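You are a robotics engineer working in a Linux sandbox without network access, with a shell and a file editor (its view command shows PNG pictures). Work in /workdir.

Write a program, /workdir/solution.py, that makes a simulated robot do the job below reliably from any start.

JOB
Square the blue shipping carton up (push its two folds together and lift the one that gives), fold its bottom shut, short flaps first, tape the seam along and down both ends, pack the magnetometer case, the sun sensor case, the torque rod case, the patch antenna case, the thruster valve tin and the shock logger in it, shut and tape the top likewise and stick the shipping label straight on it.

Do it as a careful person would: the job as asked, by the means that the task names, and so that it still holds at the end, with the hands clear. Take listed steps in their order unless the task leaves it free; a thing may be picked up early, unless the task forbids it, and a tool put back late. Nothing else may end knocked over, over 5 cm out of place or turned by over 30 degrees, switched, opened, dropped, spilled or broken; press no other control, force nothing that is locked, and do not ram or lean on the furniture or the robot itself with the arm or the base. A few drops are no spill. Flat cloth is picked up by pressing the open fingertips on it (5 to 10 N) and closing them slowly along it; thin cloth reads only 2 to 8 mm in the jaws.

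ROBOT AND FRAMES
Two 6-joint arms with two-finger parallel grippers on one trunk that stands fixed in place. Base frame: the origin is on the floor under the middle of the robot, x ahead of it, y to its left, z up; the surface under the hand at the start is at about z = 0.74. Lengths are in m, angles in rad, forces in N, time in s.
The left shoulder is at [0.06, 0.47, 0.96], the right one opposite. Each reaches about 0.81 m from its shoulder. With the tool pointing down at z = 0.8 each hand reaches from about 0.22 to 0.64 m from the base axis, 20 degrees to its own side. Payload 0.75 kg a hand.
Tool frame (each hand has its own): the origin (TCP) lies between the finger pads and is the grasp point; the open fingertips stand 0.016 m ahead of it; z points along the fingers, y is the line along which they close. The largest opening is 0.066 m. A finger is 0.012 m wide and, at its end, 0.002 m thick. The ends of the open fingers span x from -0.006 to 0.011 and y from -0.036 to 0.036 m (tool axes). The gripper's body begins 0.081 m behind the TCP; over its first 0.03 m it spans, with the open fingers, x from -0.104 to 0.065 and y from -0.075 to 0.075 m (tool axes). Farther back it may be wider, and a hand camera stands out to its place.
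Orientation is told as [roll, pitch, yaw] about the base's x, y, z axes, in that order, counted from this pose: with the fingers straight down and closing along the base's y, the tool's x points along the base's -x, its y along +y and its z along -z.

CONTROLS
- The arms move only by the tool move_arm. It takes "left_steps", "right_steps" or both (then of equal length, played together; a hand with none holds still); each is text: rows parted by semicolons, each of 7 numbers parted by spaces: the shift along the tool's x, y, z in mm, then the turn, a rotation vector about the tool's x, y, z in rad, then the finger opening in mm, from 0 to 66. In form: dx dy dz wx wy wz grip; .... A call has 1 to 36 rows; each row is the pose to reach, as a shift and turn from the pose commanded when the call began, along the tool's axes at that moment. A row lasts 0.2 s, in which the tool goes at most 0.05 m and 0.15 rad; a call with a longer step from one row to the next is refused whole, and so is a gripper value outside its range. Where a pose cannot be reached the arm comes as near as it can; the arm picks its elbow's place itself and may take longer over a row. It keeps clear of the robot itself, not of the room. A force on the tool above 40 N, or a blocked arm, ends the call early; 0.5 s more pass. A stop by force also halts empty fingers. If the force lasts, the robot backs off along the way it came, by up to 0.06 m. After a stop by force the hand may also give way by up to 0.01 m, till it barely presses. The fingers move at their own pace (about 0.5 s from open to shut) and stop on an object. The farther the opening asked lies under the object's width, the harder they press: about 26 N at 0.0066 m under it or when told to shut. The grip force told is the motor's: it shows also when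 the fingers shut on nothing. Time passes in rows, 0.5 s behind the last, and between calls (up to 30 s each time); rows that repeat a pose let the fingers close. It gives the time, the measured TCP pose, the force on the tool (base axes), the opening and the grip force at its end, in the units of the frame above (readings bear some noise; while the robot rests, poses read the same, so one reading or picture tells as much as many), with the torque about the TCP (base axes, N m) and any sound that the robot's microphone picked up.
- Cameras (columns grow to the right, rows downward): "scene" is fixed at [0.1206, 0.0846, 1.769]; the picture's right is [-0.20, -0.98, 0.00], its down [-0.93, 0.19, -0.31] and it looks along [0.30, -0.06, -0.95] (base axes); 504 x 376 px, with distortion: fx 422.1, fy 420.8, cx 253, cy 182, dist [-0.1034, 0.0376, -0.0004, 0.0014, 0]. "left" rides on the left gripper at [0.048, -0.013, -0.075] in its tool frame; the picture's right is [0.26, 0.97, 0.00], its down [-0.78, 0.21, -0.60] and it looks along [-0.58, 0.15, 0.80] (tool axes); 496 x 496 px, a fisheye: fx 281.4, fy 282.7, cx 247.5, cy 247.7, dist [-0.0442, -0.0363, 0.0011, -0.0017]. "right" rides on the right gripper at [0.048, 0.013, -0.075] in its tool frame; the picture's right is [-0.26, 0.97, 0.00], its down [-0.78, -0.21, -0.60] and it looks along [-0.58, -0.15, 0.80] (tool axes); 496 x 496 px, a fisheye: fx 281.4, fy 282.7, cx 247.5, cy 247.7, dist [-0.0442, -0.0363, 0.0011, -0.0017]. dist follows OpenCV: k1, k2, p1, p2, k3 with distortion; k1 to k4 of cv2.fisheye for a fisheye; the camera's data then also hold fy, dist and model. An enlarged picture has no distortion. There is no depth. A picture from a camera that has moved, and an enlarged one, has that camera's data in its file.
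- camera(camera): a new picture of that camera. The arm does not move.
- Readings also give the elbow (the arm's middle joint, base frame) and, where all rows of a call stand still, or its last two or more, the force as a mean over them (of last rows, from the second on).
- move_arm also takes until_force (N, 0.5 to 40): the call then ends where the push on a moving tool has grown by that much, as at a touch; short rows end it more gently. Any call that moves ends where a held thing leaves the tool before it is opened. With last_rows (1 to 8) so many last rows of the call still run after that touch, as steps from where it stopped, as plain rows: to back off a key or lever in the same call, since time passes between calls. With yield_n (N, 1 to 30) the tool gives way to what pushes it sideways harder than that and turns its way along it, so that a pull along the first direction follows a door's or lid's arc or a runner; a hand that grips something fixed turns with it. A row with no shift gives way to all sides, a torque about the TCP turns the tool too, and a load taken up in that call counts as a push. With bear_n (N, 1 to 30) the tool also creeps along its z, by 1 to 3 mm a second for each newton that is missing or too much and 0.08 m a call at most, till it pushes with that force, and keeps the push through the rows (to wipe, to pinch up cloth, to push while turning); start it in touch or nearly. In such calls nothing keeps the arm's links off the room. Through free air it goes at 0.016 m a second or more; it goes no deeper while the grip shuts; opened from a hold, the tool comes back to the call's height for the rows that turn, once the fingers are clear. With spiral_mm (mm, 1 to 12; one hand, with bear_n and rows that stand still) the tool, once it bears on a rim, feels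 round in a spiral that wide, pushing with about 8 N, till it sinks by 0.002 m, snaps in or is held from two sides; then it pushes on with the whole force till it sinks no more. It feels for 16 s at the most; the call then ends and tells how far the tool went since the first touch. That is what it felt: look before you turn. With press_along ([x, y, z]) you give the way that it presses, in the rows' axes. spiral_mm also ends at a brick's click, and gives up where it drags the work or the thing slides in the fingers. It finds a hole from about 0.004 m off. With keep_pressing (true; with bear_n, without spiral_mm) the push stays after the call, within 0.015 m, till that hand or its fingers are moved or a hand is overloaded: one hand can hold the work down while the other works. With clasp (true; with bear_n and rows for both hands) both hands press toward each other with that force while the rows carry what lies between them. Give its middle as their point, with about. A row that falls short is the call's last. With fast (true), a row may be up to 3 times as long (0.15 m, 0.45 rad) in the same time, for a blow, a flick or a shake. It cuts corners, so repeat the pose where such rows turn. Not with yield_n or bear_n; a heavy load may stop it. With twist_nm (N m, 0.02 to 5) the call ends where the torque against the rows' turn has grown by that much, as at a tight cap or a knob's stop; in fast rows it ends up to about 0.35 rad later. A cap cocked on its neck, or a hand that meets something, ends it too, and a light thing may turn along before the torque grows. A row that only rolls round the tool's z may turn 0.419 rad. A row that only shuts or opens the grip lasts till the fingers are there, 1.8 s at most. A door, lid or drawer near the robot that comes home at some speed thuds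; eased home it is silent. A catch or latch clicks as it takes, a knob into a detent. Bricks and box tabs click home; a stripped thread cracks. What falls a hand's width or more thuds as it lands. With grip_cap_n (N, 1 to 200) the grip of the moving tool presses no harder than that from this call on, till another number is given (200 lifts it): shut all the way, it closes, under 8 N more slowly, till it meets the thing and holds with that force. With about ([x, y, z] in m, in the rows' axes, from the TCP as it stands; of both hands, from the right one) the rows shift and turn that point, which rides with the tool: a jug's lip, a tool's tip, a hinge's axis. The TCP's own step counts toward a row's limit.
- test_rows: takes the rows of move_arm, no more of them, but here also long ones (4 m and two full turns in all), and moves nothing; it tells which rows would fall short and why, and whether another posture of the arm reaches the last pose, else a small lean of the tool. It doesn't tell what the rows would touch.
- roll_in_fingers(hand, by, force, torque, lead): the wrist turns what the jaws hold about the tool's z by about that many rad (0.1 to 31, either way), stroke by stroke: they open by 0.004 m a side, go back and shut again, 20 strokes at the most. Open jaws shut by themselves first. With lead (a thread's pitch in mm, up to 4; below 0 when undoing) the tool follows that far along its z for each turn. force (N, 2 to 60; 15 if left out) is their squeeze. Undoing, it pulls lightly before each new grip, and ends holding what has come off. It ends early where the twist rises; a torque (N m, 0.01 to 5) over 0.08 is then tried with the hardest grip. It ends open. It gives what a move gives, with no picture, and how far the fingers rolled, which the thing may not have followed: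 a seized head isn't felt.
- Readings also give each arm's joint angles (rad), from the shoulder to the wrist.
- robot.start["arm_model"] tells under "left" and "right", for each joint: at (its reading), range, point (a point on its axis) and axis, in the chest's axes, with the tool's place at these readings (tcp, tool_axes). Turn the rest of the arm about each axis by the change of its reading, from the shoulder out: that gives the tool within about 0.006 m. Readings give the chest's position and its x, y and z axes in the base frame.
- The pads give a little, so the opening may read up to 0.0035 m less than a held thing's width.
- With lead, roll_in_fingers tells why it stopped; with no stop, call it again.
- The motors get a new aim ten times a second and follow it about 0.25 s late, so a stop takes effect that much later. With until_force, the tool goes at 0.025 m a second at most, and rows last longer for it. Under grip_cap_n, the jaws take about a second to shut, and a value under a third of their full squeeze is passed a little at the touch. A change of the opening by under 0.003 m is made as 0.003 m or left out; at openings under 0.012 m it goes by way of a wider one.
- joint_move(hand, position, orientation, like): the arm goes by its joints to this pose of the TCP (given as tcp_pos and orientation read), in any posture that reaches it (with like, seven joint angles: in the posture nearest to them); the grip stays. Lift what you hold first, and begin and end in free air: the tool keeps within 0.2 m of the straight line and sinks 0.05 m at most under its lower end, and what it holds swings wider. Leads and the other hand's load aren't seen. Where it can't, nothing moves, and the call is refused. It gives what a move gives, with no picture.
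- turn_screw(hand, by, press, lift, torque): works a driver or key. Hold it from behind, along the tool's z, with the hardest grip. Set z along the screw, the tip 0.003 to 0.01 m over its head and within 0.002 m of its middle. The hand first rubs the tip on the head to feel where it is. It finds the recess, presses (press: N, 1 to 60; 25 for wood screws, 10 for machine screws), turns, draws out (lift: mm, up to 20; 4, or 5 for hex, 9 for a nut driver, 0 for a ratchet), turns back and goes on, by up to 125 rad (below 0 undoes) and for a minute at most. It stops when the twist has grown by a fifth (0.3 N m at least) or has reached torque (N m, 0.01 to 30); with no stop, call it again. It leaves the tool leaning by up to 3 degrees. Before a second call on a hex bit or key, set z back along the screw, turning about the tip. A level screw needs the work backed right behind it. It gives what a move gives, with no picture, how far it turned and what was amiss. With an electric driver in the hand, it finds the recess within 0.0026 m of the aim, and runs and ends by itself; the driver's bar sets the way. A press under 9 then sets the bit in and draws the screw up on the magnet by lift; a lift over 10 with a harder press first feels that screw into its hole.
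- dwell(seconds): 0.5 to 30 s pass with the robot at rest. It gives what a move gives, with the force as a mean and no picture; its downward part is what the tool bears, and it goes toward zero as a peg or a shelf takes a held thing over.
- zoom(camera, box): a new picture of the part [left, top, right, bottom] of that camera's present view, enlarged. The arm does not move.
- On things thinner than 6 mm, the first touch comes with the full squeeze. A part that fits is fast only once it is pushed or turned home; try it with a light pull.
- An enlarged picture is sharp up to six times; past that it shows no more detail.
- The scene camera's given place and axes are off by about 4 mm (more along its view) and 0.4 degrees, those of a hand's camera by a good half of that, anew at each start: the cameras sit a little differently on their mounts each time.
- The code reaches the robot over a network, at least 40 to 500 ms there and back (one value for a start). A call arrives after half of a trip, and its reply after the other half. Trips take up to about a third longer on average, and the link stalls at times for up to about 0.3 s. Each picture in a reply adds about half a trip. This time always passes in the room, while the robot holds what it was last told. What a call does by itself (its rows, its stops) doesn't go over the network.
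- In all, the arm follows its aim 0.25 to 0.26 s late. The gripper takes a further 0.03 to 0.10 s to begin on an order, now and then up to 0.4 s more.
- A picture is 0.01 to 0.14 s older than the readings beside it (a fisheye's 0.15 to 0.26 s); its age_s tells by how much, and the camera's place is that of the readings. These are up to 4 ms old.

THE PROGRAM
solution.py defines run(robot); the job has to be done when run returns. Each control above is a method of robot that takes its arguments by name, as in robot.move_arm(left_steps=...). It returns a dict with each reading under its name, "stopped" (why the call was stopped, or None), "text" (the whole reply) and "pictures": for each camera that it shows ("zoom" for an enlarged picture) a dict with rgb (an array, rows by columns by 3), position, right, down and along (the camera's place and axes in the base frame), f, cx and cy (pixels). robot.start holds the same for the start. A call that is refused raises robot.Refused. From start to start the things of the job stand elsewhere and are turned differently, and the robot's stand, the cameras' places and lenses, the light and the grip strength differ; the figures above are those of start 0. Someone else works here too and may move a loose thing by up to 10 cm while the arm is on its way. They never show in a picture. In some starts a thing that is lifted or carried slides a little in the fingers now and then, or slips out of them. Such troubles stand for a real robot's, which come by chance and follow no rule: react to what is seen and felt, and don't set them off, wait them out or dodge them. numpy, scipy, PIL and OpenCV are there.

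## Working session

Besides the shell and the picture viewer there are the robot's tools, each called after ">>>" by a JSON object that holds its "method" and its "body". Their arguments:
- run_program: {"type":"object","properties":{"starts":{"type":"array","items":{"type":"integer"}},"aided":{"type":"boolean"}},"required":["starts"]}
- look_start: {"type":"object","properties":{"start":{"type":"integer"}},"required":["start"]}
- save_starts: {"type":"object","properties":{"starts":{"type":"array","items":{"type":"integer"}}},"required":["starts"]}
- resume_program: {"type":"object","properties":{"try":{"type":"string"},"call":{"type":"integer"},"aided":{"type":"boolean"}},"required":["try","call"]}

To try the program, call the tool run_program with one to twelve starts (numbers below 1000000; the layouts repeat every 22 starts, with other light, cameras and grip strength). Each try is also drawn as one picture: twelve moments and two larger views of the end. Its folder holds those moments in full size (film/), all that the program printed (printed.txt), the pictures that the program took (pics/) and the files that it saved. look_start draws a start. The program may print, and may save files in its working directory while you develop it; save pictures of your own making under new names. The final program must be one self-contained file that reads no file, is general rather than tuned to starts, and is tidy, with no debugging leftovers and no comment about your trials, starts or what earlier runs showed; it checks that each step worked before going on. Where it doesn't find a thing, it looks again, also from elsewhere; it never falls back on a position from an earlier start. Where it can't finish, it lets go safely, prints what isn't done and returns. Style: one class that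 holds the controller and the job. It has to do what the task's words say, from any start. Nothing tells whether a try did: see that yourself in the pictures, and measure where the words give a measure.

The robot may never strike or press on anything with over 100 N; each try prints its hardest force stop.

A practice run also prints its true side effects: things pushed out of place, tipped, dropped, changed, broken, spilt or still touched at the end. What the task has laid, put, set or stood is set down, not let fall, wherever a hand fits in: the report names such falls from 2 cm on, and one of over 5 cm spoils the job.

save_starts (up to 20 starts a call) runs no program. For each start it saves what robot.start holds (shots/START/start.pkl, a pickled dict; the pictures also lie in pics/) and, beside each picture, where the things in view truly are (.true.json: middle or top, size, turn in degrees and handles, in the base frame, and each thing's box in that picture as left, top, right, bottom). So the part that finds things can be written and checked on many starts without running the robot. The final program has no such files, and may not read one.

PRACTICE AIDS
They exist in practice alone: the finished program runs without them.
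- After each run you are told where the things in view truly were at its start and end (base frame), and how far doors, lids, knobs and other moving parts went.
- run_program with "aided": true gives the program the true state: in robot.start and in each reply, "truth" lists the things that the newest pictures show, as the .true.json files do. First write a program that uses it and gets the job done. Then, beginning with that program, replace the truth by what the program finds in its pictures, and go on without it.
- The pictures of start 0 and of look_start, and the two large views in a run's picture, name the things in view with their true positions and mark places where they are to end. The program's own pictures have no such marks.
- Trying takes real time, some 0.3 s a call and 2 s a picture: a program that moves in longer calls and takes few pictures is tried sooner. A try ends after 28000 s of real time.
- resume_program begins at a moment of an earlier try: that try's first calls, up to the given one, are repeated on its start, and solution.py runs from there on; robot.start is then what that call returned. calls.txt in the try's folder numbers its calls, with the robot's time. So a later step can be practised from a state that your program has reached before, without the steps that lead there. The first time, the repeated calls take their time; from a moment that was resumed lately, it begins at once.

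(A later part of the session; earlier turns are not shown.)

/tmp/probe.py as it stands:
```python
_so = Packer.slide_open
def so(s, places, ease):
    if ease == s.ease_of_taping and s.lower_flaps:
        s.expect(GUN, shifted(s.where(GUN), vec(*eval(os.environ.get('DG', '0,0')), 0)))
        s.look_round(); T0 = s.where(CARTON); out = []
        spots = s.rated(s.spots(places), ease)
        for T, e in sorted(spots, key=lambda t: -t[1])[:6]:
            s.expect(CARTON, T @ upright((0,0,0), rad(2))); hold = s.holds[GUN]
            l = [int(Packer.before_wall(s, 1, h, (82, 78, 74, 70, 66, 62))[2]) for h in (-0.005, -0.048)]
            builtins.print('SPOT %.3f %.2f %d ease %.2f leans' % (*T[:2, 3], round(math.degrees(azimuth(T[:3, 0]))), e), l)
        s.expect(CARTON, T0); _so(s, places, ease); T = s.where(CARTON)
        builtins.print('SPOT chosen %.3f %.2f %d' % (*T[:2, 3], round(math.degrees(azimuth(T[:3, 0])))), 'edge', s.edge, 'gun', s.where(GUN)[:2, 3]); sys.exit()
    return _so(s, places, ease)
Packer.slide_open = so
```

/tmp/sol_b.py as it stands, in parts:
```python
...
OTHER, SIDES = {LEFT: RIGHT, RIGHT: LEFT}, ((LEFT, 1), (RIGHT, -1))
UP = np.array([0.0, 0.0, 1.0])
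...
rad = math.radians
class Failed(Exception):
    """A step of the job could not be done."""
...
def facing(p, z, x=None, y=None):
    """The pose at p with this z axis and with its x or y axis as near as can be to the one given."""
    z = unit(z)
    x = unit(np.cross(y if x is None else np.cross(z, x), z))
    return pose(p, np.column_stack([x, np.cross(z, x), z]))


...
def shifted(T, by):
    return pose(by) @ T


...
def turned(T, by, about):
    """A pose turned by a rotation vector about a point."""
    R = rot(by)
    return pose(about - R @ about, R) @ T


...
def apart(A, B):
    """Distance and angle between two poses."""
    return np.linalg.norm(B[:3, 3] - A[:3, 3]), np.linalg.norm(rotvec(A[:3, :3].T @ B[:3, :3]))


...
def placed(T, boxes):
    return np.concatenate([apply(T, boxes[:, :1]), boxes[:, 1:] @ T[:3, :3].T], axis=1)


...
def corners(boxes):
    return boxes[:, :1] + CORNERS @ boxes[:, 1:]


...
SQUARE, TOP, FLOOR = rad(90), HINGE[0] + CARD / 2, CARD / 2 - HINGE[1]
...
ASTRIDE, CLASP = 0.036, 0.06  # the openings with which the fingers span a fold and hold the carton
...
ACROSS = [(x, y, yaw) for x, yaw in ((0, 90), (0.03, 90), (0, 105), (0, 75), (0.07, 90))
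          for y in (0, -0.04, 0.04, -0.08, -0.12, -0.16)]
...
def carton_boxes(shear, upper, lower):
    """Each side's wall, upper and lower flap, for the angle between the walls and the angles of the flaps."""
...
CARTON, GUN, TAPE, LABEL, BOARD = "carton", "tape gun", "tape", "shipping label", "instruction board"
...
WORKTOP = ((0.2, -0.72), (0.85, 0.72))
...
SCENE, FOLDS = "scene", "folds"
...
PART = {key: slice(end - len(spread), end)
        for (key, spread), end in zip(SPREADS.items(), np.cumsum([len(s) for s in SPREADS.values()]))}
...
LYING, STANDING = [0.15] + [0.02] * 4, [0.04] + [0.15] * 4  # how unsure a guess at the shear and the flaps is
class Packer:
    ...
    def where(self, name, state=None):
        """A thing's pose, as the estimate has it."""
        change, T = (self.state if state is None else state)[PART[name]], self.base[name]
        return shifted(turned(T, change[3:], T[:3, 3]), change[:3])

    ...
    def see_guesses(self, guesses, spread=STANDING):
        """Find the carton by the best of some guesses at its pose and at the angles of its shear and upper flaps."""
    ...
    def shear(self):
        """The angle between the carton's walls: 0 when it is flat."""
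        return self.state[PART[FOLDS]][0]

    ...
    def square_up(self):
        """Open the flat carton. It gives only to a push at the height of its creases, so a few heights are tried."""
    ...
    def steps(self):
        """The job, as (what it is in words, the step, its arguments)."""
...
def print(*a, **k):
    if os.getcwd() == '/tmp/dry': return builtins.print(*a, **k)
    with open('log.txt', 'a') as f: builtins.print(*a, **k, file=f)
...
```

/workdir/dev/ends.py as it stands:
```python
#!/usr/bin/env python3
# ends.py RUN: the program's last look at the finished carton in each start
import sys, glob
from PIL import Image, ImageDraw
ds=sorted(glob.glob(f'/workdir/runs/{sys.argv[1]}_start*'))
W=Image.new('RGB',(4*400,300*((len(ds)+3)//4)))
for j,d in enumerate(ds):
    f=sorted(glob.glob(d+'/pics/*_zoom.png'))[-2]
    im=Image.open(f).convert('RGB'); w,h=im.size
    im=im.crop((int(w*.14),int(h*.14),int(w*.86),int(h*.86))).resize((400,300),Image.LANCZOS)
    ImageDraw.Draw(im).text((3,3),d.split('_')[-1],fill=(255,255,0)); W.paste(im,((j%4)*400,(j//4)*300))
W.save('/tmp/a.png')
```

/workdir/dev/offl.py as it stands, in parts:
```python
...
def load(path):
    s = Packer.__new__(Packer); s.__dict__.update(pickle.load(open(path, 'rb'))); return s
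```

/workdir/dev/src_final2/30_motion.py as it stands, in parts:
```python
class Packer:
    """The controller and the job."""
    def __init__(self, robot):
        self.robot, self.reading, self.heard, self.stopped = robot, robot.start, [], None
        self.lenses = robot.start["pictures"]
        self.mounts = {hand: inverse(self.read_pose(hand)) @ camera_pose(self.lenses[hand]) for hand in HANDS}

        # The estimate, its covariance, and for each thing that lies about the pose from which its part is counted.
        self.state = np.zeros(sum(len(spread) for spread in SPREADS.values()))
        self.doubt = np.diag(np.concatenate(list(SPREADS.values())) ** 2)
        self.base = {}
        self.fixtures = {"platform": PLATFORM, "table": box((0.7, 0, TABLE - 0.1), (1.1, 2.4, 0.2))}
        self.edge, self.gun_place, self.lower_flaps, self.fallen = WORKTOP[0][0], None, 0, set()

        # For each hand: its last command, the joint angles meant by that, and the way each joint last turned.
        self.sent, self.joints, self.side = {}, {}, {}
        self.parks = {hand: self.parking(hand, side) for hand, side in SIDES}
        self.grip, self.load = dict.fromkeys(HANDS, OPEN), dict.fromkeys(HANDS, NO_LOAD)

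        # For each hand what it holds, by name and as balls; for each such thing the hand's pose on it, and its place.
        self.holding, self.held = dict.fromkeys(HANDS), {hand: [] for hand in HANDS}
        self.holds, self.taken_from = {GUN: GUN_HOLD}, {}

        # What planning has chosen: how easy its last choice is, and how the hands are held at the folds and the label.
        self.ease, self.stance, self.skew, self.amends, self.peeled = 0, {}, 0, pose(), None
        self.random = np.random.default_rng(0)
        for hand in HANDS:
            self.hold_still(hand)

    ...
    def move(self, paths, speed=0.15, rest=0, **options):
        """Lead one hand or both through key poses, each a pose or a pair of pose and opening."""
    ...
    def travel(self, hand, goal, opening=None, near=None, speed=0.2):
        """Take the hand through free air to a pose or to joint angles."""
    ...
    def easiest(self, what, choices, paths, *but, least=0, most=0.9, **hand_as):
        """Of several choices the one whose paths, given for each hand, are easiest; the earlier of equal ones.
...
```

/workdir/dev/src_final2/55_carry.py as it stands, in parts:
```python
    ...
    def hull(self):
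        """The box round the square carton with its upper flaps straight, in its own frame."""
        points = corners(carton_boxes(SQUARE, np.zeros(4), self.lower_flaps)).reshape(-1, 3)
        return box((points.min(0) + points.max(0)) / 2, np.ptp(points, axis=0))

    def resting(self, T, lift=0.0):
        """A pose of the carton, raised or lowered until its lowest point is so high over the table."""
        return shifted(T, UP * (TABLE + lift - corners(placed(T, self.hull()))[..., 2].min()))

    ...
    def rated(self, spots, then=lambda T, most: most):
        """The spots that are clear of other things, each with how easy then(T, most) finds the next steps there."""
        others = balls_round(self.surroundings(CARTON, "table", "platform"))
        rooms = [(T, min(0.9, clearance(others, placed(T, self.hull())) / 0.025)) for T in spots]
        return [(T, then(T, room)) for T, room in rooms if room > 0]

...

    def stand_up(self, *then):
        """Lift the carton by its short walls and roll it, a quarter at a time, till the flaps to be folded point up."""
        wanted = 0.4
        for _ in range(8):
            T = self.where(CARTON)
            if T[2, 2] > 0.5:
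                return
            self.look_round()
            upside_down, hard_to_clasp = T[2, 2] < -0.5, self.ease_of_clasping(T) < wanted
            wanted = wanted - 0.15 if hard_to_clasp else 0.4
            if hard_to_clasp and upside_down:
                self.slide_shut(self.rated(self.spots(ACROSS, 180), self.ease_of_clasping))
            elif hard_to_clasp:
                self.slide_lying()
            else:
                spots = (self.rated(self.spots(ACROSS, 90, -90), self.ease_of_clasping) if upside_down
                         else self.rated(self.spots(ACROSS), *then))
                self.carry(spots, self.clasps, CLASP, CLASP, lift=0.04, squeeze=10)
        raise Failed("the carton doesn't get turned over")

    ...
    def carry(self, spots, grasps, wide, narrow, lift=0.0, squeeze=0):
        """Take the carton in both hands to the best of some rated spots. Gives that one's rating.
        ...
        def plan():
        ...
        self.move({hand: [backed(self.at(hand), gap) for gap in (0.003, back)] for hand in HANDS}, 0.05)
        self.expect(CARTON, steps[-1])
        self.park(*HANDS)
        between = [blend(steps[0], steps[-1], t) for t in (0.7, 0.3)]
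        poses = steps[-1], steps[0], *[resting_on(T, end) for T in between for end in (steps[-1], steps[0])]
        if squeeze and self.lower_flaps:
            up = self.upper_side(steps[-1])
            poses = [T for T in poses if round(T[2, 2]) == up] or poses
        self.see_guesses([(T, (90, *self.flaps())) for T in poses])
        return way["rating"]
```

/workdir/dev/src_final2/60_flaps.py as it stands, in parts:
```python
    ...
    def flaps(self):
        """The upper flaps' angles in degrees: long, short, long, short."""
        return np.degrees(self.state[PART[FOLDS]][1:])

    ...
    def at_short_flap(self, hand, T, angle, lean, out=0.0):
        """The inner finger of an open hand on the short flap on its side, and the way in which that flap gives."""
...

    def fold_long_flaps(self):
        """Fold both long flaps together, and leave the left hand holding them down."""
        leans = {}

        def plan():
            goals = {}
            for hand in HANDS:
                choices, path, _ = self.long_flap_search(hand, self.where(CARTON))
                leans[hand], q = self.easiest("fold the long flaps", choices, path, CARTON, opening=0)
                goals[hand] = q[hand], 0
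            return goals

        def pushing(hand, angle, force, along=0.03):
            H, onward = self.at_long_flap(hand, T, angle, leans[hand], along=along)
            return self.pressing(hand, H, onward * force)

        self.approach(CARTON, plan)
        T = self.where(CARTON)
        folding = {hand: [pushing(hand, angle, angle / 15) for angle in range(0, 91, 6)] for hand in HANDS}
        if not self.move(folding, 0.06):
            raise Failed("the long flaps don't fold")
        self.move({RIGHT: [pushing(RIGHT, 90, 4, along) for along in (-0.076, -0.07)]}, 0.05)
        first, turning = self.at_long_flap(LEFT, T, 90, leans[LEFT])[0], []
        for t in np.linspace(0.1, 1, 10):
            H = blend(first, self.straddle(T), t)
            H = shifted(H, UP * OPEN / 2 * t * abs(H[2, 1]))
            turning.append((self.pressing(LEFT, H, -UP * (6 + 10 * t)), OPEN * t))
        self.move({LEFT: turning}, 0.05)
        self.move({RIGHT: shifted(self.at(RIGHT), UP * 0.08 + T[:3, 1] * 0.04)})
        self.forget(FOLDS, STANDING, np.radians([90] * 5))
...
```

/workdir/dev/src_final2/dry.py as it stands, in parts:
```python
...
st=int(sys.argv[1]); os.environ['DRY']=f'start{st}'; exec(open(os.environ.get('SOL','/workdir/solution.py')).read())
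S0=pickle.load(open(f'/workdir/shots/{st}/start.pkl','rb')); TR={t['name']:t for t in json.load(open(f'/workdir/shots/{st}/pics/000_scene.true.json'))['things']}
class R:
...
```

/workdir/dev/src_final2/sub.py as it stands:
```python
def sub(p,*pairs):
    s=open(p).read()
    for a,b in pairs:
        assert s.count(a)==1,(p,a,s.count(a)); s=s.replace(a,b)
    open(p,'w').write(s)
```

```bash
cd /workdir/src; grep -n "STANDING" 0*.py 1*.py 30*.py 40*.py | head -3; PYTHONPATH=. python3 - <<'E'
from sub import sub
sub('30_motion.py', ('''        self.edge, self.gun_place, self.lower_flaps, self.fallen = WORKTOP[0][0], None, 0, set()
''', '''        self.edge, self.gun_place, self.lower_flaps, self.jams, self.fallen = WORKTOP[0][0], None, 0, 0, set()
'''))
sub('55_carry.py', ('''    def stand_up(self, *then):
''', '''    def fallen_back(self, *ends):
        """Guesses at the untaped carton if it fell back on its side: out of square, or with one end on the platform."""
        leaning = [self.resting(turned(ends[0], (0, rad(tilt), 0), ends[0][:3, 3])) for tilt in (21, 26)]
        leaning = [shifted(T, (0.15 - corners(placed(T, self.hull()))[..., 0].min(), 0, 0)) for T in leaning]
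        return [(T, (shear, 0, 0, 0, 0)) for T in (*leaning, *ends) if T[2, 2] < 0.5 for shear in (88, 78, 70)]

    def square_again(self):
        """Lay the untaped carton, which has sprung out of square, on its side on the table, and square it up anew."""
        spots = [T for T in self.spots(ACROSS, 90, -90) if apart(self.where(CARTON), T)[1] < 1]
        self.carry(self.rated(spots, self.ease_of_clasping), self.clasps, CLASP, CLASP, lift=0.015, squeeze=10)
        self.square_up()

    def stand_up(self, *then):
'''), ('''            if hard_to_clasp and upside_down:
''', '''            if not self.lower_flaps and self.shear() < rad(80):
                self.square_again()
            elif hard_to_clasp and upside_down:
'''), ('''        self.see_guesses([(T, (90, *self.flaps())) for T in poses])
''', '''        fallen = self.fallen_back(steps[0], steps[-1]) if squeeze and not self.lower_flaps else []
        self.see_guesses([(T, (90, *self.flaps())) for T in poses] + fallen)
'''))
sub('60_flaps.py', ('''    def fold_long_flaps(self):
        """Fold both long flaps together, and leave the left hand holding them down."""
''', '''    def tuck_short_flap(self, hand, over):
        """Hold the short flap on a hand's side down while the other hand brings its long flap over it along a path."""
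        def path(lean):
            stations = (70, lean, 0.05), (70, lean), (102, lean)
            return {hand: [self.at_short_flap(hand, self.where(CARTON), *at)[0] for at in stations]}

        lean, q = self.easiest("hold the short flap down", (0, -12, 12, -24), path, CARTON, opening=0.06)
        self.travel(hand, q[hand], 0.06)
        self.move(path(lean), 0.05)
        self.move({OTHER[hand]: over}, 0.04)
        self.move({hand: path(lean)[hand][::-1]}, 0.06)

    def fold_long_flaps(self):
        """Fold both long flaps together, and leave the left hand holding them down.

        A short flap that stands a little open jams them. So after a jam one is tucked under, the more open one first.
        """
'''), ('''        if not self.move(folding, 0.06):
            raise Failed("the long flaps don't fold")
''', '''        if self.jams:
            hand = HANDS[(self.flaps()[1::2].argmin() + self.jams - 1) % 2]
            over = folding[OTHER[hand]]
            self.tuck_short_flap(hand, over[:7])
            self.travel(hand, *plan()[hand])
            over[:6] = over[6:7] * 6
        if not self.move(folding, 0.06):
            self.jams += 1
            raise Failed("the long flaps don't fold")
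        self.jams = 0
'''))
E
cat [0-8][0-9]_*.py > /tmp/fin.py; cat > /tmp/t235.py <<'E'
import pickle, json, numpy as np
from PIL import Image
exec(open('/tmp/fin.py').read())
print(HANDS, STANDING, LYING)
for k in (1,3):
    f=np.zeros(4); f[k]=rad(60); d=np.abs(carton_boxes(SQUARE,f,0)-carton_boxes(SQUARE,np.zeros(4),0)).sum((1,2)); print('flap',k,carton_boxes(SQUARE,np.zeros(4),0)[d.argmax()][0])
S0=pickle.load(open('/workdir/shots/15/start.pkl','rb'))
def pic(n):
    j=json.load(open(f'/workdir/runs/163_start235/pics/{n}.json')); j['rgb']=np.array(Image.open(f'/workdir/runs/163_start235/pics/{n}.png').convert('RGB')); return j
class R:
    class Refused(Exception): pass
    def __init__(s): s.start=dict(S0); s.start['pictures']=dict(S0['pictures'],scene={**S0['pictures']['scene'],**pic('000_scene')}); s.n='138_zoom'
    def rep(s): r={k:v for k,v in s.start.items() if k!='pictures'}; r.update(stopped=None,text=''); return r
    def joint_move(s,**k): return s.rep()
    def zoom(s,camera,box): return dict(s.rep(),pictures={'zoom':pic(s.n)})
r=R(); p=Packer(r); p.read_joints=lambda h:p.parks[h]; p.edge=0.19
_fit=p.fit
def fit(*a):
    x=_fit(*a); print('  fit %.2f'%x[0], np.round(p.where(CARTON,x[1])[:3,3],3), np.round(np.degrees(x[1][PART[FOLDS]][0]))); return x
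p.fit=fit
T0=p.resting(facing((0.40,-0.06,0.8),np.cross(UP,(0,1,0)),x=(0,1,0))); T1=p.spots(ACROSS)[0]
p.see_guesses([(T,(90,0,0,0,0)) for T in (T1,T0)]+p.fallen_back(T0,T1)); print(np.round(p.where(CARTON),3), np.degrees(p.shear()))
E
python3 /tmp/t235.py 2>&1 | tail -50
```

```text
10_sight.py:213:LYING, STANDING = [0.15] + [0.02] * 4, [0.04] + [0.15] * 4  # how unsure a guess at the shear and the flaps is
40_seeing.py:227:    def expect_carton(self, T, folds, spread=STANDING):
40_seeing.py:233:    def see_guesses(self, guesses, spread=STANDING):
('left', 'right') [0.04, 0.15, 0.15, 0.15, 0.15] [0.15, 0.02, 0.02, 0.02, 0.02]
flap 1 [0.12175 0.      0.08975]
flap 3 [-0.12175  0.       0.08975]
  fit 0.21 [0.343 0.001 0.876] 87.0
  fit 0.00 [ 0.4   -0.06   0.828] 90.0
  fit 0.31 [ 0.301 -0.059  0.871] 88.0
  fit 0.43 [ 0.301 -0.032  0.871] 79.0
  fit 0.42 [ 0.302 -0.038  0.871] 73.0
  fit 0.29 [ 0.303 -0.059  0.879] 88.0
  fit 0.49 [ 0.303 -0.034  0.879] 78.0
  fit 0.41 [ 0.302 -0.039  0.879] 72.0
  fit 0.00 [ 0.4   -0.06   0.828] 88.0
  fit 0.12 [ 0.4   -0.038  0.828] 78.0
  fit 0.10 [ 0.4   -0.047  0.828] 70.0
  fit 0.22 [ 0.345 -0.02   0.876] 92.0
  fit 0.26 [0.345 0.006 0.876] 95.0
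  fit 0.50 [ 0.285 -0.018  0.829] 88.0
  fit 0.31 [ 0.533 -0.018  0.828] 89.0
  fit 0.00 [ 0.4   -0.06   0.828] 90.0
  fit 0.78 [ 0.303 -0.009  0.871] 91.0
  fit 0.80 [ 0.304 -0.011  0.871] 91.0
[[ 0.013 -0.358 -0.933  0.304]
 [ 1.     0.005  0.012 -0.011]
 [ 0.    -0.934  0.358  0.871]
 [ 0.     0.     0.     1.   ]] 90.8252479276521
```

```bash
cd /workdir/src; ls; cat dryall.sh; cat 60_flaps.py
```

```text
00_head.py
05_shapes.py
10_sight.py
30_motion.py
40_seeing.py
50_square.py
55_carry.py
60_flaps.py
65_tape.py
70_pack.py
75_label.py
80_job.py
dev.py
drop.py
dropdry.py
dropdry2.py
dry.py
dry_more.py
dryall.sh
drylay.sh
inj.py
laysum.sh
lg.sh
mk.sh
old
sub.py
t1.py
t2.py
t3.py
t4.py
tlib.py
tr.py
v.sh
y.py
y0.py
y1.py
y2.py
y3.py
ychain.py
yr.py
yw.py
z.py
#!/bin/bash
# dryall.sh [starts]: last lines of dry runs
for s in ${@:-0 1 2 3 4 5 6 7 8 9 10 11 12 13 14 15 16 17 18 19 20 21}; do echo $s; done | OMP_NUM_THREADS=1 OPENBLAS_NUM_THREADS=1 xargs -P2 -I{} sh -c '/workdir/src/dry.py {} > /tmp/dry/out{}.txt 2>&1'
for s in ${@:-0 1 2 3 4 5 6 7 8 9 10 11 12 13 14 15 16 17 18 19 20 21}; do echo "$s: $(grep '^==' /tmp/dry/out$s.txt | tail -1) $(grep -h 'Mishap\|Failed\|Error\|JUMP\|^NOTE' /tmp/dry/out$s.txt | head -${N:-3} | tr '\n' ' ') $(tail -1 /tmp/dry/out$s.txt | cut -c1-16)"; done

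    # ------------------------------------------------------------ folding the flaps

    def flaps(self):
        """The upper flaps' angles in degrees: long, short, long, short."""
        return np.degrees(self.state[PART[FOLDS]][1:])

    def short_flaps_shut(self):
        return self.flaps()[1::2].min() > 76

    def at_short_flap(self, hand, T, angle, lean, out=0.0):
        """The inner finger of an open hand on the short flap on its side, and the way in which that flap gives."""
        inward = T[:3, 0] * (-1 if hand == LEFT else 1)
        along, onward = [inward * math.sin(a) + UP * math.cos(a) for a in (rad(angle), rad(angle + 90))]
        tip = T[:3, 3] - inward * (LENGTH + CARD) / 2 + UP * HINGE[1] + along * 0.05 - onward * (0.003 + out)
        H = pointing(tip, inward, np.interp(angle, (0, 70), (42, 33)), y=T[:3, 0])
        H = H @ pose((0, 0.03 if hand == LEFT else -0.03, 0), rot((0, rad(lean), 0)))
        return H, onward

    def short_flap_path(self, hand, T, lean):
        return ([self.at_short_flap(hand, T, 0, lean, 0.035)[0]]
                + [self.at_short_flap(hand, T, angle, lean)[0] for angle in (0, 45, 90, 140)])

    def fold_short_flaps(self):
        """Push both short flaps in together, and hold them far past shut until they stay shut."""
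        leans = {}

        def plan():
            goals = {}
            for hand in HANDS:
                leans[hand], q = self.easiest("fold the short flaps", (0, -12, 12, -24),
                                              lambda lean: {hand: self.short_flap_path(hand, self.where(CARTON), lean)},
                                              CARTON, opening=0.06)
                goals[hand] = q[hand], 0.06
            return goals

        def push(angles, share, out=0.0, speed=0.06):
            paths = {hand: [] for hand in HANDS}
            for hand, angle in itertools.product(HANDS, angles):
                H, onward = self.at_short_flap(hand, self.where(CARTON), angle, leans[hand], out)
                paths[hand].append(self.pressing(hand, H, onward * share * np.interp(angle, (0, 120, 136), (0, 5, 9))))
            return self.move(paths, speed)

        for seconds in (15, 30, 30):
            self.approach(CARTON, plan)
            if push(range(0, 137, 8), 1):
                self.call("dwell", seconds=seconds)
            push(range(128, 70, -12), 0.3)
            out = self.where(CARTON)[:3, 0] * 0.012
            self.move({hand: [shifted(self.at(hand), out * side + UP * up) for up in (0.006, 0.09)]
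                       for hand, side in SIDES}, 0.08)
            self.forget(FOLDS, value=np.radians((90, 0, 85, 0, 85)))
            self.park(*HANDS)
            self.see_carton((0, 85, 0, 85), (0, 55, 0, 55), (0, 0, 0, 0))
            if self.short_flaps_shut():
                return
        raise Failed("the short flaps don't stay shut")

    def at_long_flap(self, hand, T, angle, lean, out=0.0, along=0.03):
        """Shut fingers on the long flap that is the hand's own, and the way in which that flap gives."""
        inward = vec(0, 1 if hand == LEFT else -1, 0)
        radial, onward = [inward * math.sin(a) + UP * math.cos(a) for a in (rad(angle), rad(angle + 90))]
        tip = (vec(along, 0, HINGE[0]) - inward * (WIDTH + CARD) / 2 + radial * np.interp(angle, (0, 90), (0.065, 0.05))
               - onward * (0.004 + out))
        H = pointing(tip, inward, np.interp(angle, (0, 90), (40, 30)), x=(1, 0, 0)) @ pitched(-lean)
        return T @ H, T[:3, :3] @ onward

    def straddle(self, T):
        """The left hand with a finger on each long flap, near their left ends."""
        return T @ pointing(vec(0.06, 0, TOP + 0.003), vec(-1, 0, 0), 40, x=(1, 0, 0))

    def beside_seam(self, T, choice):
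        """The left hand on its own long flap, out of the tape gun's way."""
        along, turn = choice
        toward = heading(SQUARE + rad(turn))
        return T @ pointing(vec(along, -0.062, TOP + 0.003), toward, 40, x=toward)

    def long_flap_search(self, hand, T):
        """The choices, their paths and the opening with which a hand may fold its long flap."""
        def path(lean):
            poses = [self.at_long_flap(hand, T, *at)[0] for at in ((0, lean, 0.035), (45, lean), (90, lean))]
            return {hand: poses + [self.straddle(T) if hand == LEFT else shifted(poses[-1], -0.1 * T[:3, 0])]}

        return (25, 15, 35) if hand == LEFT else (0, -15, 15), path, 0

    def tuck_short_flap(self, hand, over):
        """Hold the short flap on a hand's side down while the other hand brings its long flap over it along a path."""
        def path(lean):
            stations = (70, lean, 0.05), (70, lean), (102, lean)
            return {hand: [self.at_short_flap(hand, self.where(CARTON), *at)[0] for at in stations]}

        lean, q = self.easiest("hold the short flap down", (0, -12, 12, -24), path, CARTON, opening=0.06)
        self.travel(hand, q[hand], 0.06)
        self.move(path(lean), 0.05)
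        self.move({OTHER[hand]: over}, 0.04)
        self.move({hand: path(lean)[hand][::-1]}, 0.06)

    def fold_long_flaps(self):
        """Fold both long flaps together, and leave the left hand holding them down.

        A short flap that stands a little open jams them. So after a jam one is tucked under, the more open one first.
        """
        leans = {}

        def plan():
            goals = {}
            for hand in HANDS:
                choices, path, _ = self.long_flap_search(hand, self.where(CARTON))
                leans[hand], q = self.easiest("fold the long flaps", choices, path, CARTON, opening=0)
                goals[hand] = q[hand], 0
            return goals

        def pushing(hand, angle, force, along=0.03):
            H, onward = self.at_long_flap(hand, T, angle, leans[hand], along=along)
            return self.pressing(hand, H, onward * force)

        self.approach(CARTON, plan)
        T = self.where(CARTON)
        folding = {hand: [pushing(hand, angle, angle / 15) for angle in range(0, 91, 6)] for hand in HANDS}
        if self.jams:
            hand = HANDS[(self.flaps()[1::2].argmin() + self.jams - 1) % 2]
            over = folding[OTHER[hand]]
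            self.tuck_short_flap(hand, over[:7])
            self.travel(hand, *plan()[hand])
            over[:6] = over[6:7] * 6
        if not self.move(folding, 0.06):
            self.jams += 1
            raise Failed("the long flaps don't fold")
        self.jams = 0
        self.move({RIGHT: [pushing(RIGHT, 90, 4, along) for along in (-0.076, -0.07)]}, 0.05)
        first, turning = self.at_long_flap(LEFT, T, 90, leans[LEFT])[0], []
        for t in np.linspace(0.1, 1, 10):
            H = blend(first, self.straddle(T), t)
            H = shifted(H, UP * OPEN / 2 * t * abs(H[2, 1]))
            turning.append((self.pressing(LEFT, H, -UP * (6 + 10 * t)), OPEN * t))
        self.move({LEFT: turning}, 0.05)
        self.move({RIGHT: shifted(self.at(RIGHT), UP * 0.08 + T[:3, 1] * 0.04)})
        self.forget(FOLDS, STANDING, np.radians([90] * 5))
        self.park(RIGHT)
        self.see_carton([90] * 4, (48, 90, 48, 90))
        if self.flaps()[::2].min() < 80:
            raise Failed("the long flaps aren't shut")
        if apart(T, self.where(CARTON))[1] > rad(7) and rehearse(RIGHT, self.stroke(self.where(CARTON)))[0] < 0.4:
            raise Failed("the carton has turned away")
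```

```bash
cd /workdir/src; cat 55_carry.py; cat probe.py; cat dev.py | head -80
```

```text
    # ------------------------------------------------------------ moving the carton

    def hull(self):
        """The box round the square carton with its upper flaps straight, in its own frame."""
        points = corners(carton_boxes(SQUARE, np.zeros(4), self.lower_flaps)).reshape(-1, 3)
        return box((points.min(0) + points.max(0)) / 2, np.ptp(points, axis=0))

    def resting(self, T, lift=0.0):
        """A pose of the carton, raised or lowered until its lowest point is so high over the table."""
        return shifted(T, UP * (TABLE + lift - corners(placed(T, self.hull()))[..., 2].min()))

    def spots(self, places, *rolls):
        """The carton's poses at places (x, y, yaw), with x counted from as near to the robot as the table allows."""
        near = max(self.edge + 0.085, 0.35)
        return [self.resting(upright((near + x, y, 0), rad(yaw)) @ rolled(roll))
                for x, y, yaw in places for roll in rolls or [0]]

    def rated(self, spots, then=lambda T, most: most):
        """The spots that are clear of other things, each with how easy then(T, most) finds the next steps there."""
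        others = balls_round(self.surroundings(CARTON, "table", "platform"))
        rooms = [(T, min(0.9, clearance(others, placed(T, self.hull())) / 0.025)) for T in spots]
        return [(T, then(T, room)) for T, room in rooms if room > 0]

    def see_carton(self, *flaps):
        """Measure where the squared carton is; its upper flaps are as they were, or at one of these sets of angles."""
        T = self.resting(self.where(CARTON))
        self.see_guesses([(T, (90, *angles)) for angles in flaps or [self.flaps()]])

    def upper_side(self, T):
        """Which side of the taped carton is seen to be up near a pose: -1 its bottom, 0 a printed wall, 1 its open top.

        Its outline is much the same in all three cases.
        """
        middle = upright((*placed(T, self.hull())[0, 0, :2], TABLE + 0.18), azimuth(T[:3, 0]))
        top = apply(middle, level_grid((-0.09, -0.066), (0.09, 0.066), 0.003, 0))
        view = self.view(SCENE, top, 0.15)
        tape, letters = [sample(likeness(name, view), project(view, top)).mean() for name in (TAPE, LABEL)]
        return -1 if tape > 0.15 else 0 if letters > 0.03 else 1

    def clasps(self, side, *poses):
        """Ways to lay the fingers' ends, which alone hold by friction, on a short wall: high up at all these poses."""
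        middle = sum(T[2, :3] * (0.875 - T[2, 3]) for T in poses).clip((0, -0.045, -0.03), (0, 0.045, 0.03))
        return [facing(middle + (side * (LENGTH / 2 + CARD), 0, 0), (-side, 0, 0), y=(0, sign, 0)) @ pitched(pitch)
                for pitch in (8, 0, -8) for sign in (1, -1)]

    def ease_of_clasping(self, T, most=0.9):
        return self.ease_of(*[(self.clasps(side, T), lambda H, hand=hand: {hand: [backed(T @ H, 0.035), T @ H]}, CLASP)
                              for hand, side in SIDES], most=most)

    def fallen_back(self, *ends):
        """Guesses at the untaped carton if it fell back on its side: out of square, or with one end on the platform."""
        leaning = [self.resting(turned(ends[0], (0, rad(tilt), 0), ends[0][:3, 3])) for tilt in (21, 26)]
        leaning = [shifted(T, (0.15 - corners(placed(T, self.hull()))[..., 0].min(), 0, 0)) for T in leaning]
        return [(T, (shear, 0, 0, 0, 0)) for T in (*leaning, *ends) if T[2, 2] < 0.5 for shear in (88, 78, 70)]

    def square_again(self):
        """Lay the untaped carton, which has sprung out of square, on its side on the table, and square it up anew."""
        spots = [T for T in self.spots(ACROSS, 90, -90) if apart(self.where(CARTON), T)[1] < 1]
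        self.carry(self.rated(spots, self.ease_of_clasping), self.clasps, CLASP, CLASP, lift=0.015, squeeze=10)
        self.square_up()

    def stand_up(self, *then):
        """Lift the carton by its short walls and roll it, a quarter at a time, till the flaps to be folded point up."""
        wanted = 0.4
        for _ in range(8):
            T = self.where(CARTON)
            if T[2, 2] > 0.5:
                return
            self.look_round()
            upside_down, hard_to_clasp = T[2, 2] < -0.5, self.ease_of_clasping(T) < wanted
            wanted = wanted - 0.15 if hard_to_clasp else 0.4
            if not self.lower_flaps and self.shear() < rad(80):
                self.square_again()
            elif hard_to_clasp and upside_down:
                self.slide_shut(self.rated(self.spots(ACROSS, 180), self.ease_of_clasping))
            elif hard_to_clasp:
                self.slide_lying()
            else:
                spots = (self.rated(self.spots(ACROSS, 90, -90), self.ease_of_clasping) if upside_down
                         else self.rated(self.spots(ACROSS), *then))
                self.carry(spots, self.clasps, CLASP, CLASP, lift=0.04, squeeze=10)
        raise Failed("the carton doesn't get turned over")

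    def slide(self, spots, *how):
        """Slide the carton to the best of some rated spots, or half of the way if the hands can't follow it there."""
        return self.carry(spots + [(blend(self.where(CARTON), T, 0.5), 0.7 * ease) for T, ease in spots], *how)

    def slide_lying(self):
        """Nudge the carton on its side to where both hands can clasp it."""
        def grasps(side, start, _):
            up = start[2, :3]
            tip, way = vec(side * (LENGTH / 2 + CARD + 0.005), 0, 0) + up * 0.03, -side * vec(1, 0, 0)
            hands = [facing(tip, way * math.sin(rad(tilt)) - up * math.cos(rad(tilt)), y=(0, 0, sign))
                     for tilt in (55, 42, 68, 30) for sign in (1, -1)]
            return [turned(H, way * swivel, tip) for swivel in (0, 0.6, -0.6) for H in hands]

        T = self.where(CARTON)
        off = wrap(SQUARE - azimuth(T[:3, 0]))
        spots = [shifted(turned(T, UP * turn, T[:3, 3]), heading(SQUARE - off + turn / 2) * by)
                 for by in (0, 0.04, -0.04, 0.08, -0.08, 0.12, -0.12)
                 for turn in (off, off / 2, 0, off + 0.12, off - 0.12)]
        self.slide(self.rated(spots, self.ease_of_clasping), grasps, CLASP, CLASP)

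    def slide_shut(self, spots):
        """Slide the carton, folded side up, to the best of some rated spots; each hand goes astride a corner."""
        def grasps(side, start, _):
            up = np.round(start[2, :3])
            corner = side * vec(1, -up[2], 0)
            tip = corner * (LENGTH / 2 + CARD, WIDTH / 2 + CARD, 0) + unit(corner) * (0.005 - CLASP / 2) + up * 0.02
            return [facing(tip, -up * math.cos(rad(tilt)) - unit(corner) * math.sin(rad(tilt)),
                           y=np.cross(up, corner) * sign) for tilt in (55, 40) for sign in (1, -1)]

        self.slide(spots, grasps, CLASP, CLASP)

    def slide_open(self, places, ease):
        """Slide the carton by its two standing long flaps to the one of some places where it is easiest to go on."""
        def grasps(side, *_):
            over_short_flap = ((0.08, 40), (0.09, 60)) if self.short_flaps_shut() else ()
            across, height = -side * (WIDTH + CARD) / 2, HINGE[0] + FLAP - 0.035
            return [pointing(vec(side * along, across, height), vec(-side, 0, 0), tilt, y=(0, sign, 0))
                    for along, tilt in ((0.06, 20), (0.06, 0), *over_short_flap, (0, 0)) for sign in (1, -1)]

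        self.look_round()
        spots = self.rated(self.spots(places), ease)
        for _ in range(4):
            if 0.6 * self.slide(spots, grasps, 0.04, 0, 0.003) < ease(self.where(CARTON)):
                return
        raise Failed("the carton doesn't get to where it is needed")

    def carry(self, spots, grasps, wide, narrow, lift=0.0, squeeze=0):
        """Take the carton in both hands to the best of some rated spots. Gives that one's rating.

        grasps(side, start, goal) gives a hand's choices; the fingers come at a wide opening and hold at a narrow one.
        """
        others = balls_round(self.surroundings(CARTON, "table", "platform"))
        way = {}

        def course(goal):
            start = self.resting(self.where(CARTON))
            between = [self.resting(blend(start, goal, t), lift) for t in np.linspace(0, 1, 9)]
            return [start, *between, self.resting(goal, min(lift, 0.006)), goal]

        def path(grasp, steps):
            poses = [T @ grasp for T in steps[:1] + steps[1:-2:2] + steps[-1:]]
            return [backed(poses[0], back), *poses, backed(poses[-1], back)]

        def plan():
            best = 0
            for goal, rating in spots:
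                if rating <= 1.1 * best:
                    continue
                steps, tried = course(goal), {}
                ease = min(rating, *[0.2 + clearance(others, placed(T, self.hull())) / 0.02 for T in steps[3:]])
                try:
                    for hand, side in SIDES:
                        tried[hand] = self.easiest("hold the carton", grasps(side, steps[0], goal),
                                                   lambda grasp: {hand: path(grasp, steps)}, CARTON,
                                                   opening=wide, least=1.1 * best, most=ease)
                        ease = self.ease
                except Failed:
                    continue
                best = ease
                way.update(tried, goal=goal, rating=rating)
            if not best:
                raise Failed("there is no way to move the carton")
            return {hand: (way[hand][1][hand], wide) for hand in HANDS}

        def holding(poses):
            return {hand: [self.pressing(hand, T @ way[hand][0], -side * squeeze * T[:3, 0]) for T in poses]
                    for hand, side in SIDES}

        def beside(T, *gaps):
            return {hand: [backed(T @ way[hand][0], gap) for gap in gaps] for hand in HANDS}

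        back = 0.035 if narrow else 0.06
        self.approach(CARTON, plan)
        steps = course(way["goal"])
        self.move(beside(steps[0], 0.008), 0.06)
        self.move(holding(steps[:1]), 0.025)
        self.set_grip(dict.fromkeys(HANDS, narrow))
        if self.move(holding(steps[1:-1]), 0.08):
            self.move(holding(steps[-1:]), 0.02, rest=1)
        else:
            self.move({hand: shifted(self.aim(hand), -UP * lift) for hand in HANDS}, 0.03)
        self.set_grip(dict.fromkeys(HANDS, wide))
        self.move({hand: [backed(self.at(hand), gap) for gap in (0.003, back)] for hand in HANDS}, 0.05)
        self.expect(CARTON, steps[-1])
        self.park(*HANDS)
        between = [blend(steps[0], steps[-1], t) for t in (0.7, 0.3)]
        poses = steps[-1], steps[0], *[resting_on(T, end) for T in between for end in (steps[-1], steps[0])]
        if squeeze and self.lower_flaps:
            up = self.upper_side(steps[-1])
            poses = [T for T in poses if round(T[2, 2]) == up] or poses
        fallen = self.fallen_back(steps[0], steps[-1]) if squeeze and not self.lower_flaps else []
        self.see_guesses([(T, (90, *self.flaps())) for T in poses] + fallen)
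        return way["rating"]


import pickle, time
from PIL import Image
np.set_printoptions(precision=3, suppress=True, linewidth=200)
import builtins, os
def print(*a, **k):
    if os.getcwd() == '/tmp/dry': return builtins.print(*a, **k)
    with open('log.txt', 'a') as f: builtins.print(*a, **k, file=f)
NAMES = {'blue shipping carton': CARTON, 'red tape gun': GUN}
class Dev(Packer):
    def __init__(s, robot, resumed=False):
        s.n = 0; s.truth = {}; s.views = []; s.note(robot.start)
        if resumed: s.robot = robot; s.reading = robot.start
        else: super().__init__(robot)
    def note(s, r):
        for t in r.get('truth', []) or []: s.truth[NAMES.get(t['name'], t['name'].replace('blue shipping carton ', ''))] = t
    def call(s, control, **k):
        s.n += 1; r = super().call(control, **k); s.note(r)
        if 'heard' in r.get('text', ''): print('      <%d %s>' % (s.n, r.get('heard')))
        if 'out of reach' in r.get('text', ''): print('SHORT', s.n, [l for l in r['text'].split('\n') if 'out of reach' in l])
        if r.get('stopped'): s.show('STOP ' + str(r['stopped'])[:100])
        return r
    def show(s, tag=''):
        o = f"[{s.n}] t={s.reading['time']:.0f} {tag}"
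        for h in HANDS:
            o += f" | {h[0]} {s.at(h)[:3,3]} e{np.round(s.lag(h)*1000).astype(int)} F{np.round(s.reading[h+'_force']).astype(int)} g{s.gap(h)*1000:.1f}" + (f"/{s.reading[h+'_grip_force']:.0f}" if s.reading[h+'_grip_force'] > 2 else '')
        print(o)
    def save(s, name):
        pickle.dump({k: v for k, v in s.__dict__.items() if k not in ('robot', 'reading', 'views')}, open(name + '.pkl', 'wb')); print('checkpoint', name, 'call', s.n)
    def checkpoint(s, name): s.last = np.r_[s.reading['time'], s.reading['left_tcp_pos'], s.reading['right_tcp_pos']]; s.save(name)
    def restore(s, path):
        f = Packer.__new__(Packer); f.hold_still = lambda h: None
        try: Packer.__init__(f, s.robot)
        except Exception: pass
        del f.hold_still; s.__dict__.update(f.__dict__); s.__dict__.update(pickle.load(open(path, "rb")))
    def view(s, camera, points=None, margin=0.03):
        v = super().view(camera, points, margin); v['n'] = s.n; s.views.append(v); return v
    def drawn(s, name, view, state):
        v = dict(view, pose=s.true_camera(view, state)[0]); im = v['rgb'].copy(); im[v['hidden'] > 0] += np.uint8([25, 0, 0]) * (im[v['hidden'] > 0] < 200)
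        b = s.boxes(name, state, True); e, sh, _ = rim(v, b)
        for u in project(v, rim_points(b, e, sh)): cv2.circle(im, tuple(np.round(u * 8).astype(int).tolist()), 8, (0, 255, 0), -1, shift=3)
        return im
    def fit(s, name, view, reach, *a):
        r = super().fit(name, view, reach, *a); T = s.where(name, r[1])
        if getattr(s, 'quiet', 0): return r
        Image.fromarray(s.drawn(name, view, r[1])).save(f"f{view['n']:04d}_{name.split()[0]}.png")
        print(f"  [{view['n']}] fit {name.split()[0]} {view['camera']} {r[0]:.2f} {T[:3,3]} {math.degrees(azimuth(T[:3,0])):.1f}", np.round(np.degrees(r[1][PART[FOLDS]])) if name == CARTON else '', np.round(np.degrees(r[1][PART['zero', view['camera']]] + r[1][PART['play', view['camera']]]), 1) if view['camera'] in HANDS else '')
        return r
    def shot(s, name, cam=SCENE, p=None, r=0.22):
        v = s.view(cam, p, r)
        if name: Image.fromarray(v['rgb']).save(name + '.png')
        return v
    def told(s, tag=''):
        c = s.truth.get(CARTON); g = s.truth.get(GUN)
        print(tag, 'truth', c and (c['centre'], c['yaw'], c['tilt']), ' '.join(''.join(w[0] for w in k.split()) + f"={v['now']:.0f}" for k, v in s.truth.items() if 'now' in v), *(('gun', g['centre'], g['yaw'], g['tilt']) if g and getattr(s, 'gunlog', 0) else ()))
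    def rep(s, name=None, p=(0.38, -0.02, 0.9), r=0.22): s.show(); s.shot(name, SCENE, p, r); s.told(name or '')
    def move(s, paths, speed=0.15, rest=0, **o):
        r = super().move(paths, speed, rest, **o); s.show('mv'); return r
    def easiest(s, what, *a, **k):
        r = super().easiest(what, *a, **k); print('  easiest', what, r[0], {h: np.round(q, 1) for h, q in r[1].items()}); return r
import traceback, re, glob, json
def stages(robot, *steps, load=None):
    s = Dev(robot, bool(load))
    if load:
        st = re.search(r'start(\d+)', os.environ.get('DRY', '') or os.getcwd()); st = st and st.group(1)
        for f in sorted(glob.glob(f'/workdir/runs/*/{load}.pkl'))[::-1]:
            d = pickle.load(open(f, 'rb'))
            if os.environ.get('DRY') and f'start{st}/' in f or not os.environ.get('DRY') and np.allclose(d['last'][1:], np.r_[robot.start['left_tcp_pos'], robot.start['right_tcp_pos']], atol=0.002) and abs(d['last'][0] - robot.start['time']) < 31: s.restore(f); print('from', f); break
        else: raise SystemExit('no checkpoint')
        if os.environ.get('DRY'): s.call('dwell', seconds=0.5)
    try:
        for i, step in enumerate(steps):
            print('==', getattr(step, '__name__', step)); s.whys = 0 if i == len(steps) - 1 - int(os.environ.get('BACK', 0)) or not os.environ.get('DRY') else 99
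            if isinstance(step, str) and step[0] == '>': s.last = np.r_[s.reading['time'], s.reading['left_tcp_pos'], s.reading['right_tcp_pos']]; s.save(step[1:])
            elif isinstance(step, str): getattr(s, step)(); s.told()
            else: step(s); s.told()
    except Exception: print(traceback.format_exc()[-900:])
    s.show('end'); return s
def why(s, hand, poses, *but, opening=None):cat: probe.py: No such file or directory
```

```bash
cd /workdir; md5sum solution.py dev/final3.py; ls -d runs/163*; python3 dev/ends.py 163 && cp /tmp/a.png /tmp/ends163.png; python3 dev/walls2.py 163 && cp /tmp/a.png /tmp/walls163.png; for f in $(find runs/163* -name printed.txt | sort); do echo "$f: $(tail -2 $f | tr '\n' ' ' | cut -c1-200)"; done
```

```text
957fed1a5cbeec5dda5f10ee8f19eed8  solution.py
957fed1a5cbeec5dda5f10ee8f19eed8  dev/final3.py
runs/163_start231
runs/163_start232
runs/163_start233
runs/163_start234
runs/163_start235
runs/163_start236
runs/163_start237
runs/163_start238
runs/163_start239
runs/163_start244
runs/163_start249
runs/163_start253
runs/163_start231/printed.txt: The carton is packed, taped and labelled. 
runs/163_start232/printed.txt: The carton is packed, taped and labelled. 
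runs/163_start233/printed.txt: The carton is packed, taped and labelled. 
runs/163_start234/printed.txt: The carton is packed, taped and labelled. 
runs/163_start235/printed.txt: Mishap: the carton is nowhere to be seen. Not done: stand it bottom up; shut and tape its bottom; put the gun down and check the tape; turn the carton over; pack the magnetometer case; pack the sun se
runs/163_start236/printed.txt: The carton is packed, taped and labelled. 
runs/163_start237/printed.txt: Mishap: the tape gun slipped out of the right hand. The carton is packed, taped and labelled. 
runs/163_start238/printed.txt: Mishap: the long flaps don't fold. Not done: shut and tape the top; put the gun back and check the tape; lay the label on; press its end on; see that the label is straight. 
runs/163_start239/printed.txt: Mishap: the magnetometer case isn't between the fingers. The carton is packed, taped and labelled. 
runs/163_start244/printed.txt: The carton is packed, taped and labelled. 
runs/163_start249/printed.txt: The carton is packed, taped and labelled. 
runs/163_start253/printed.txt: The carton is packed, taped and labelled. 
```

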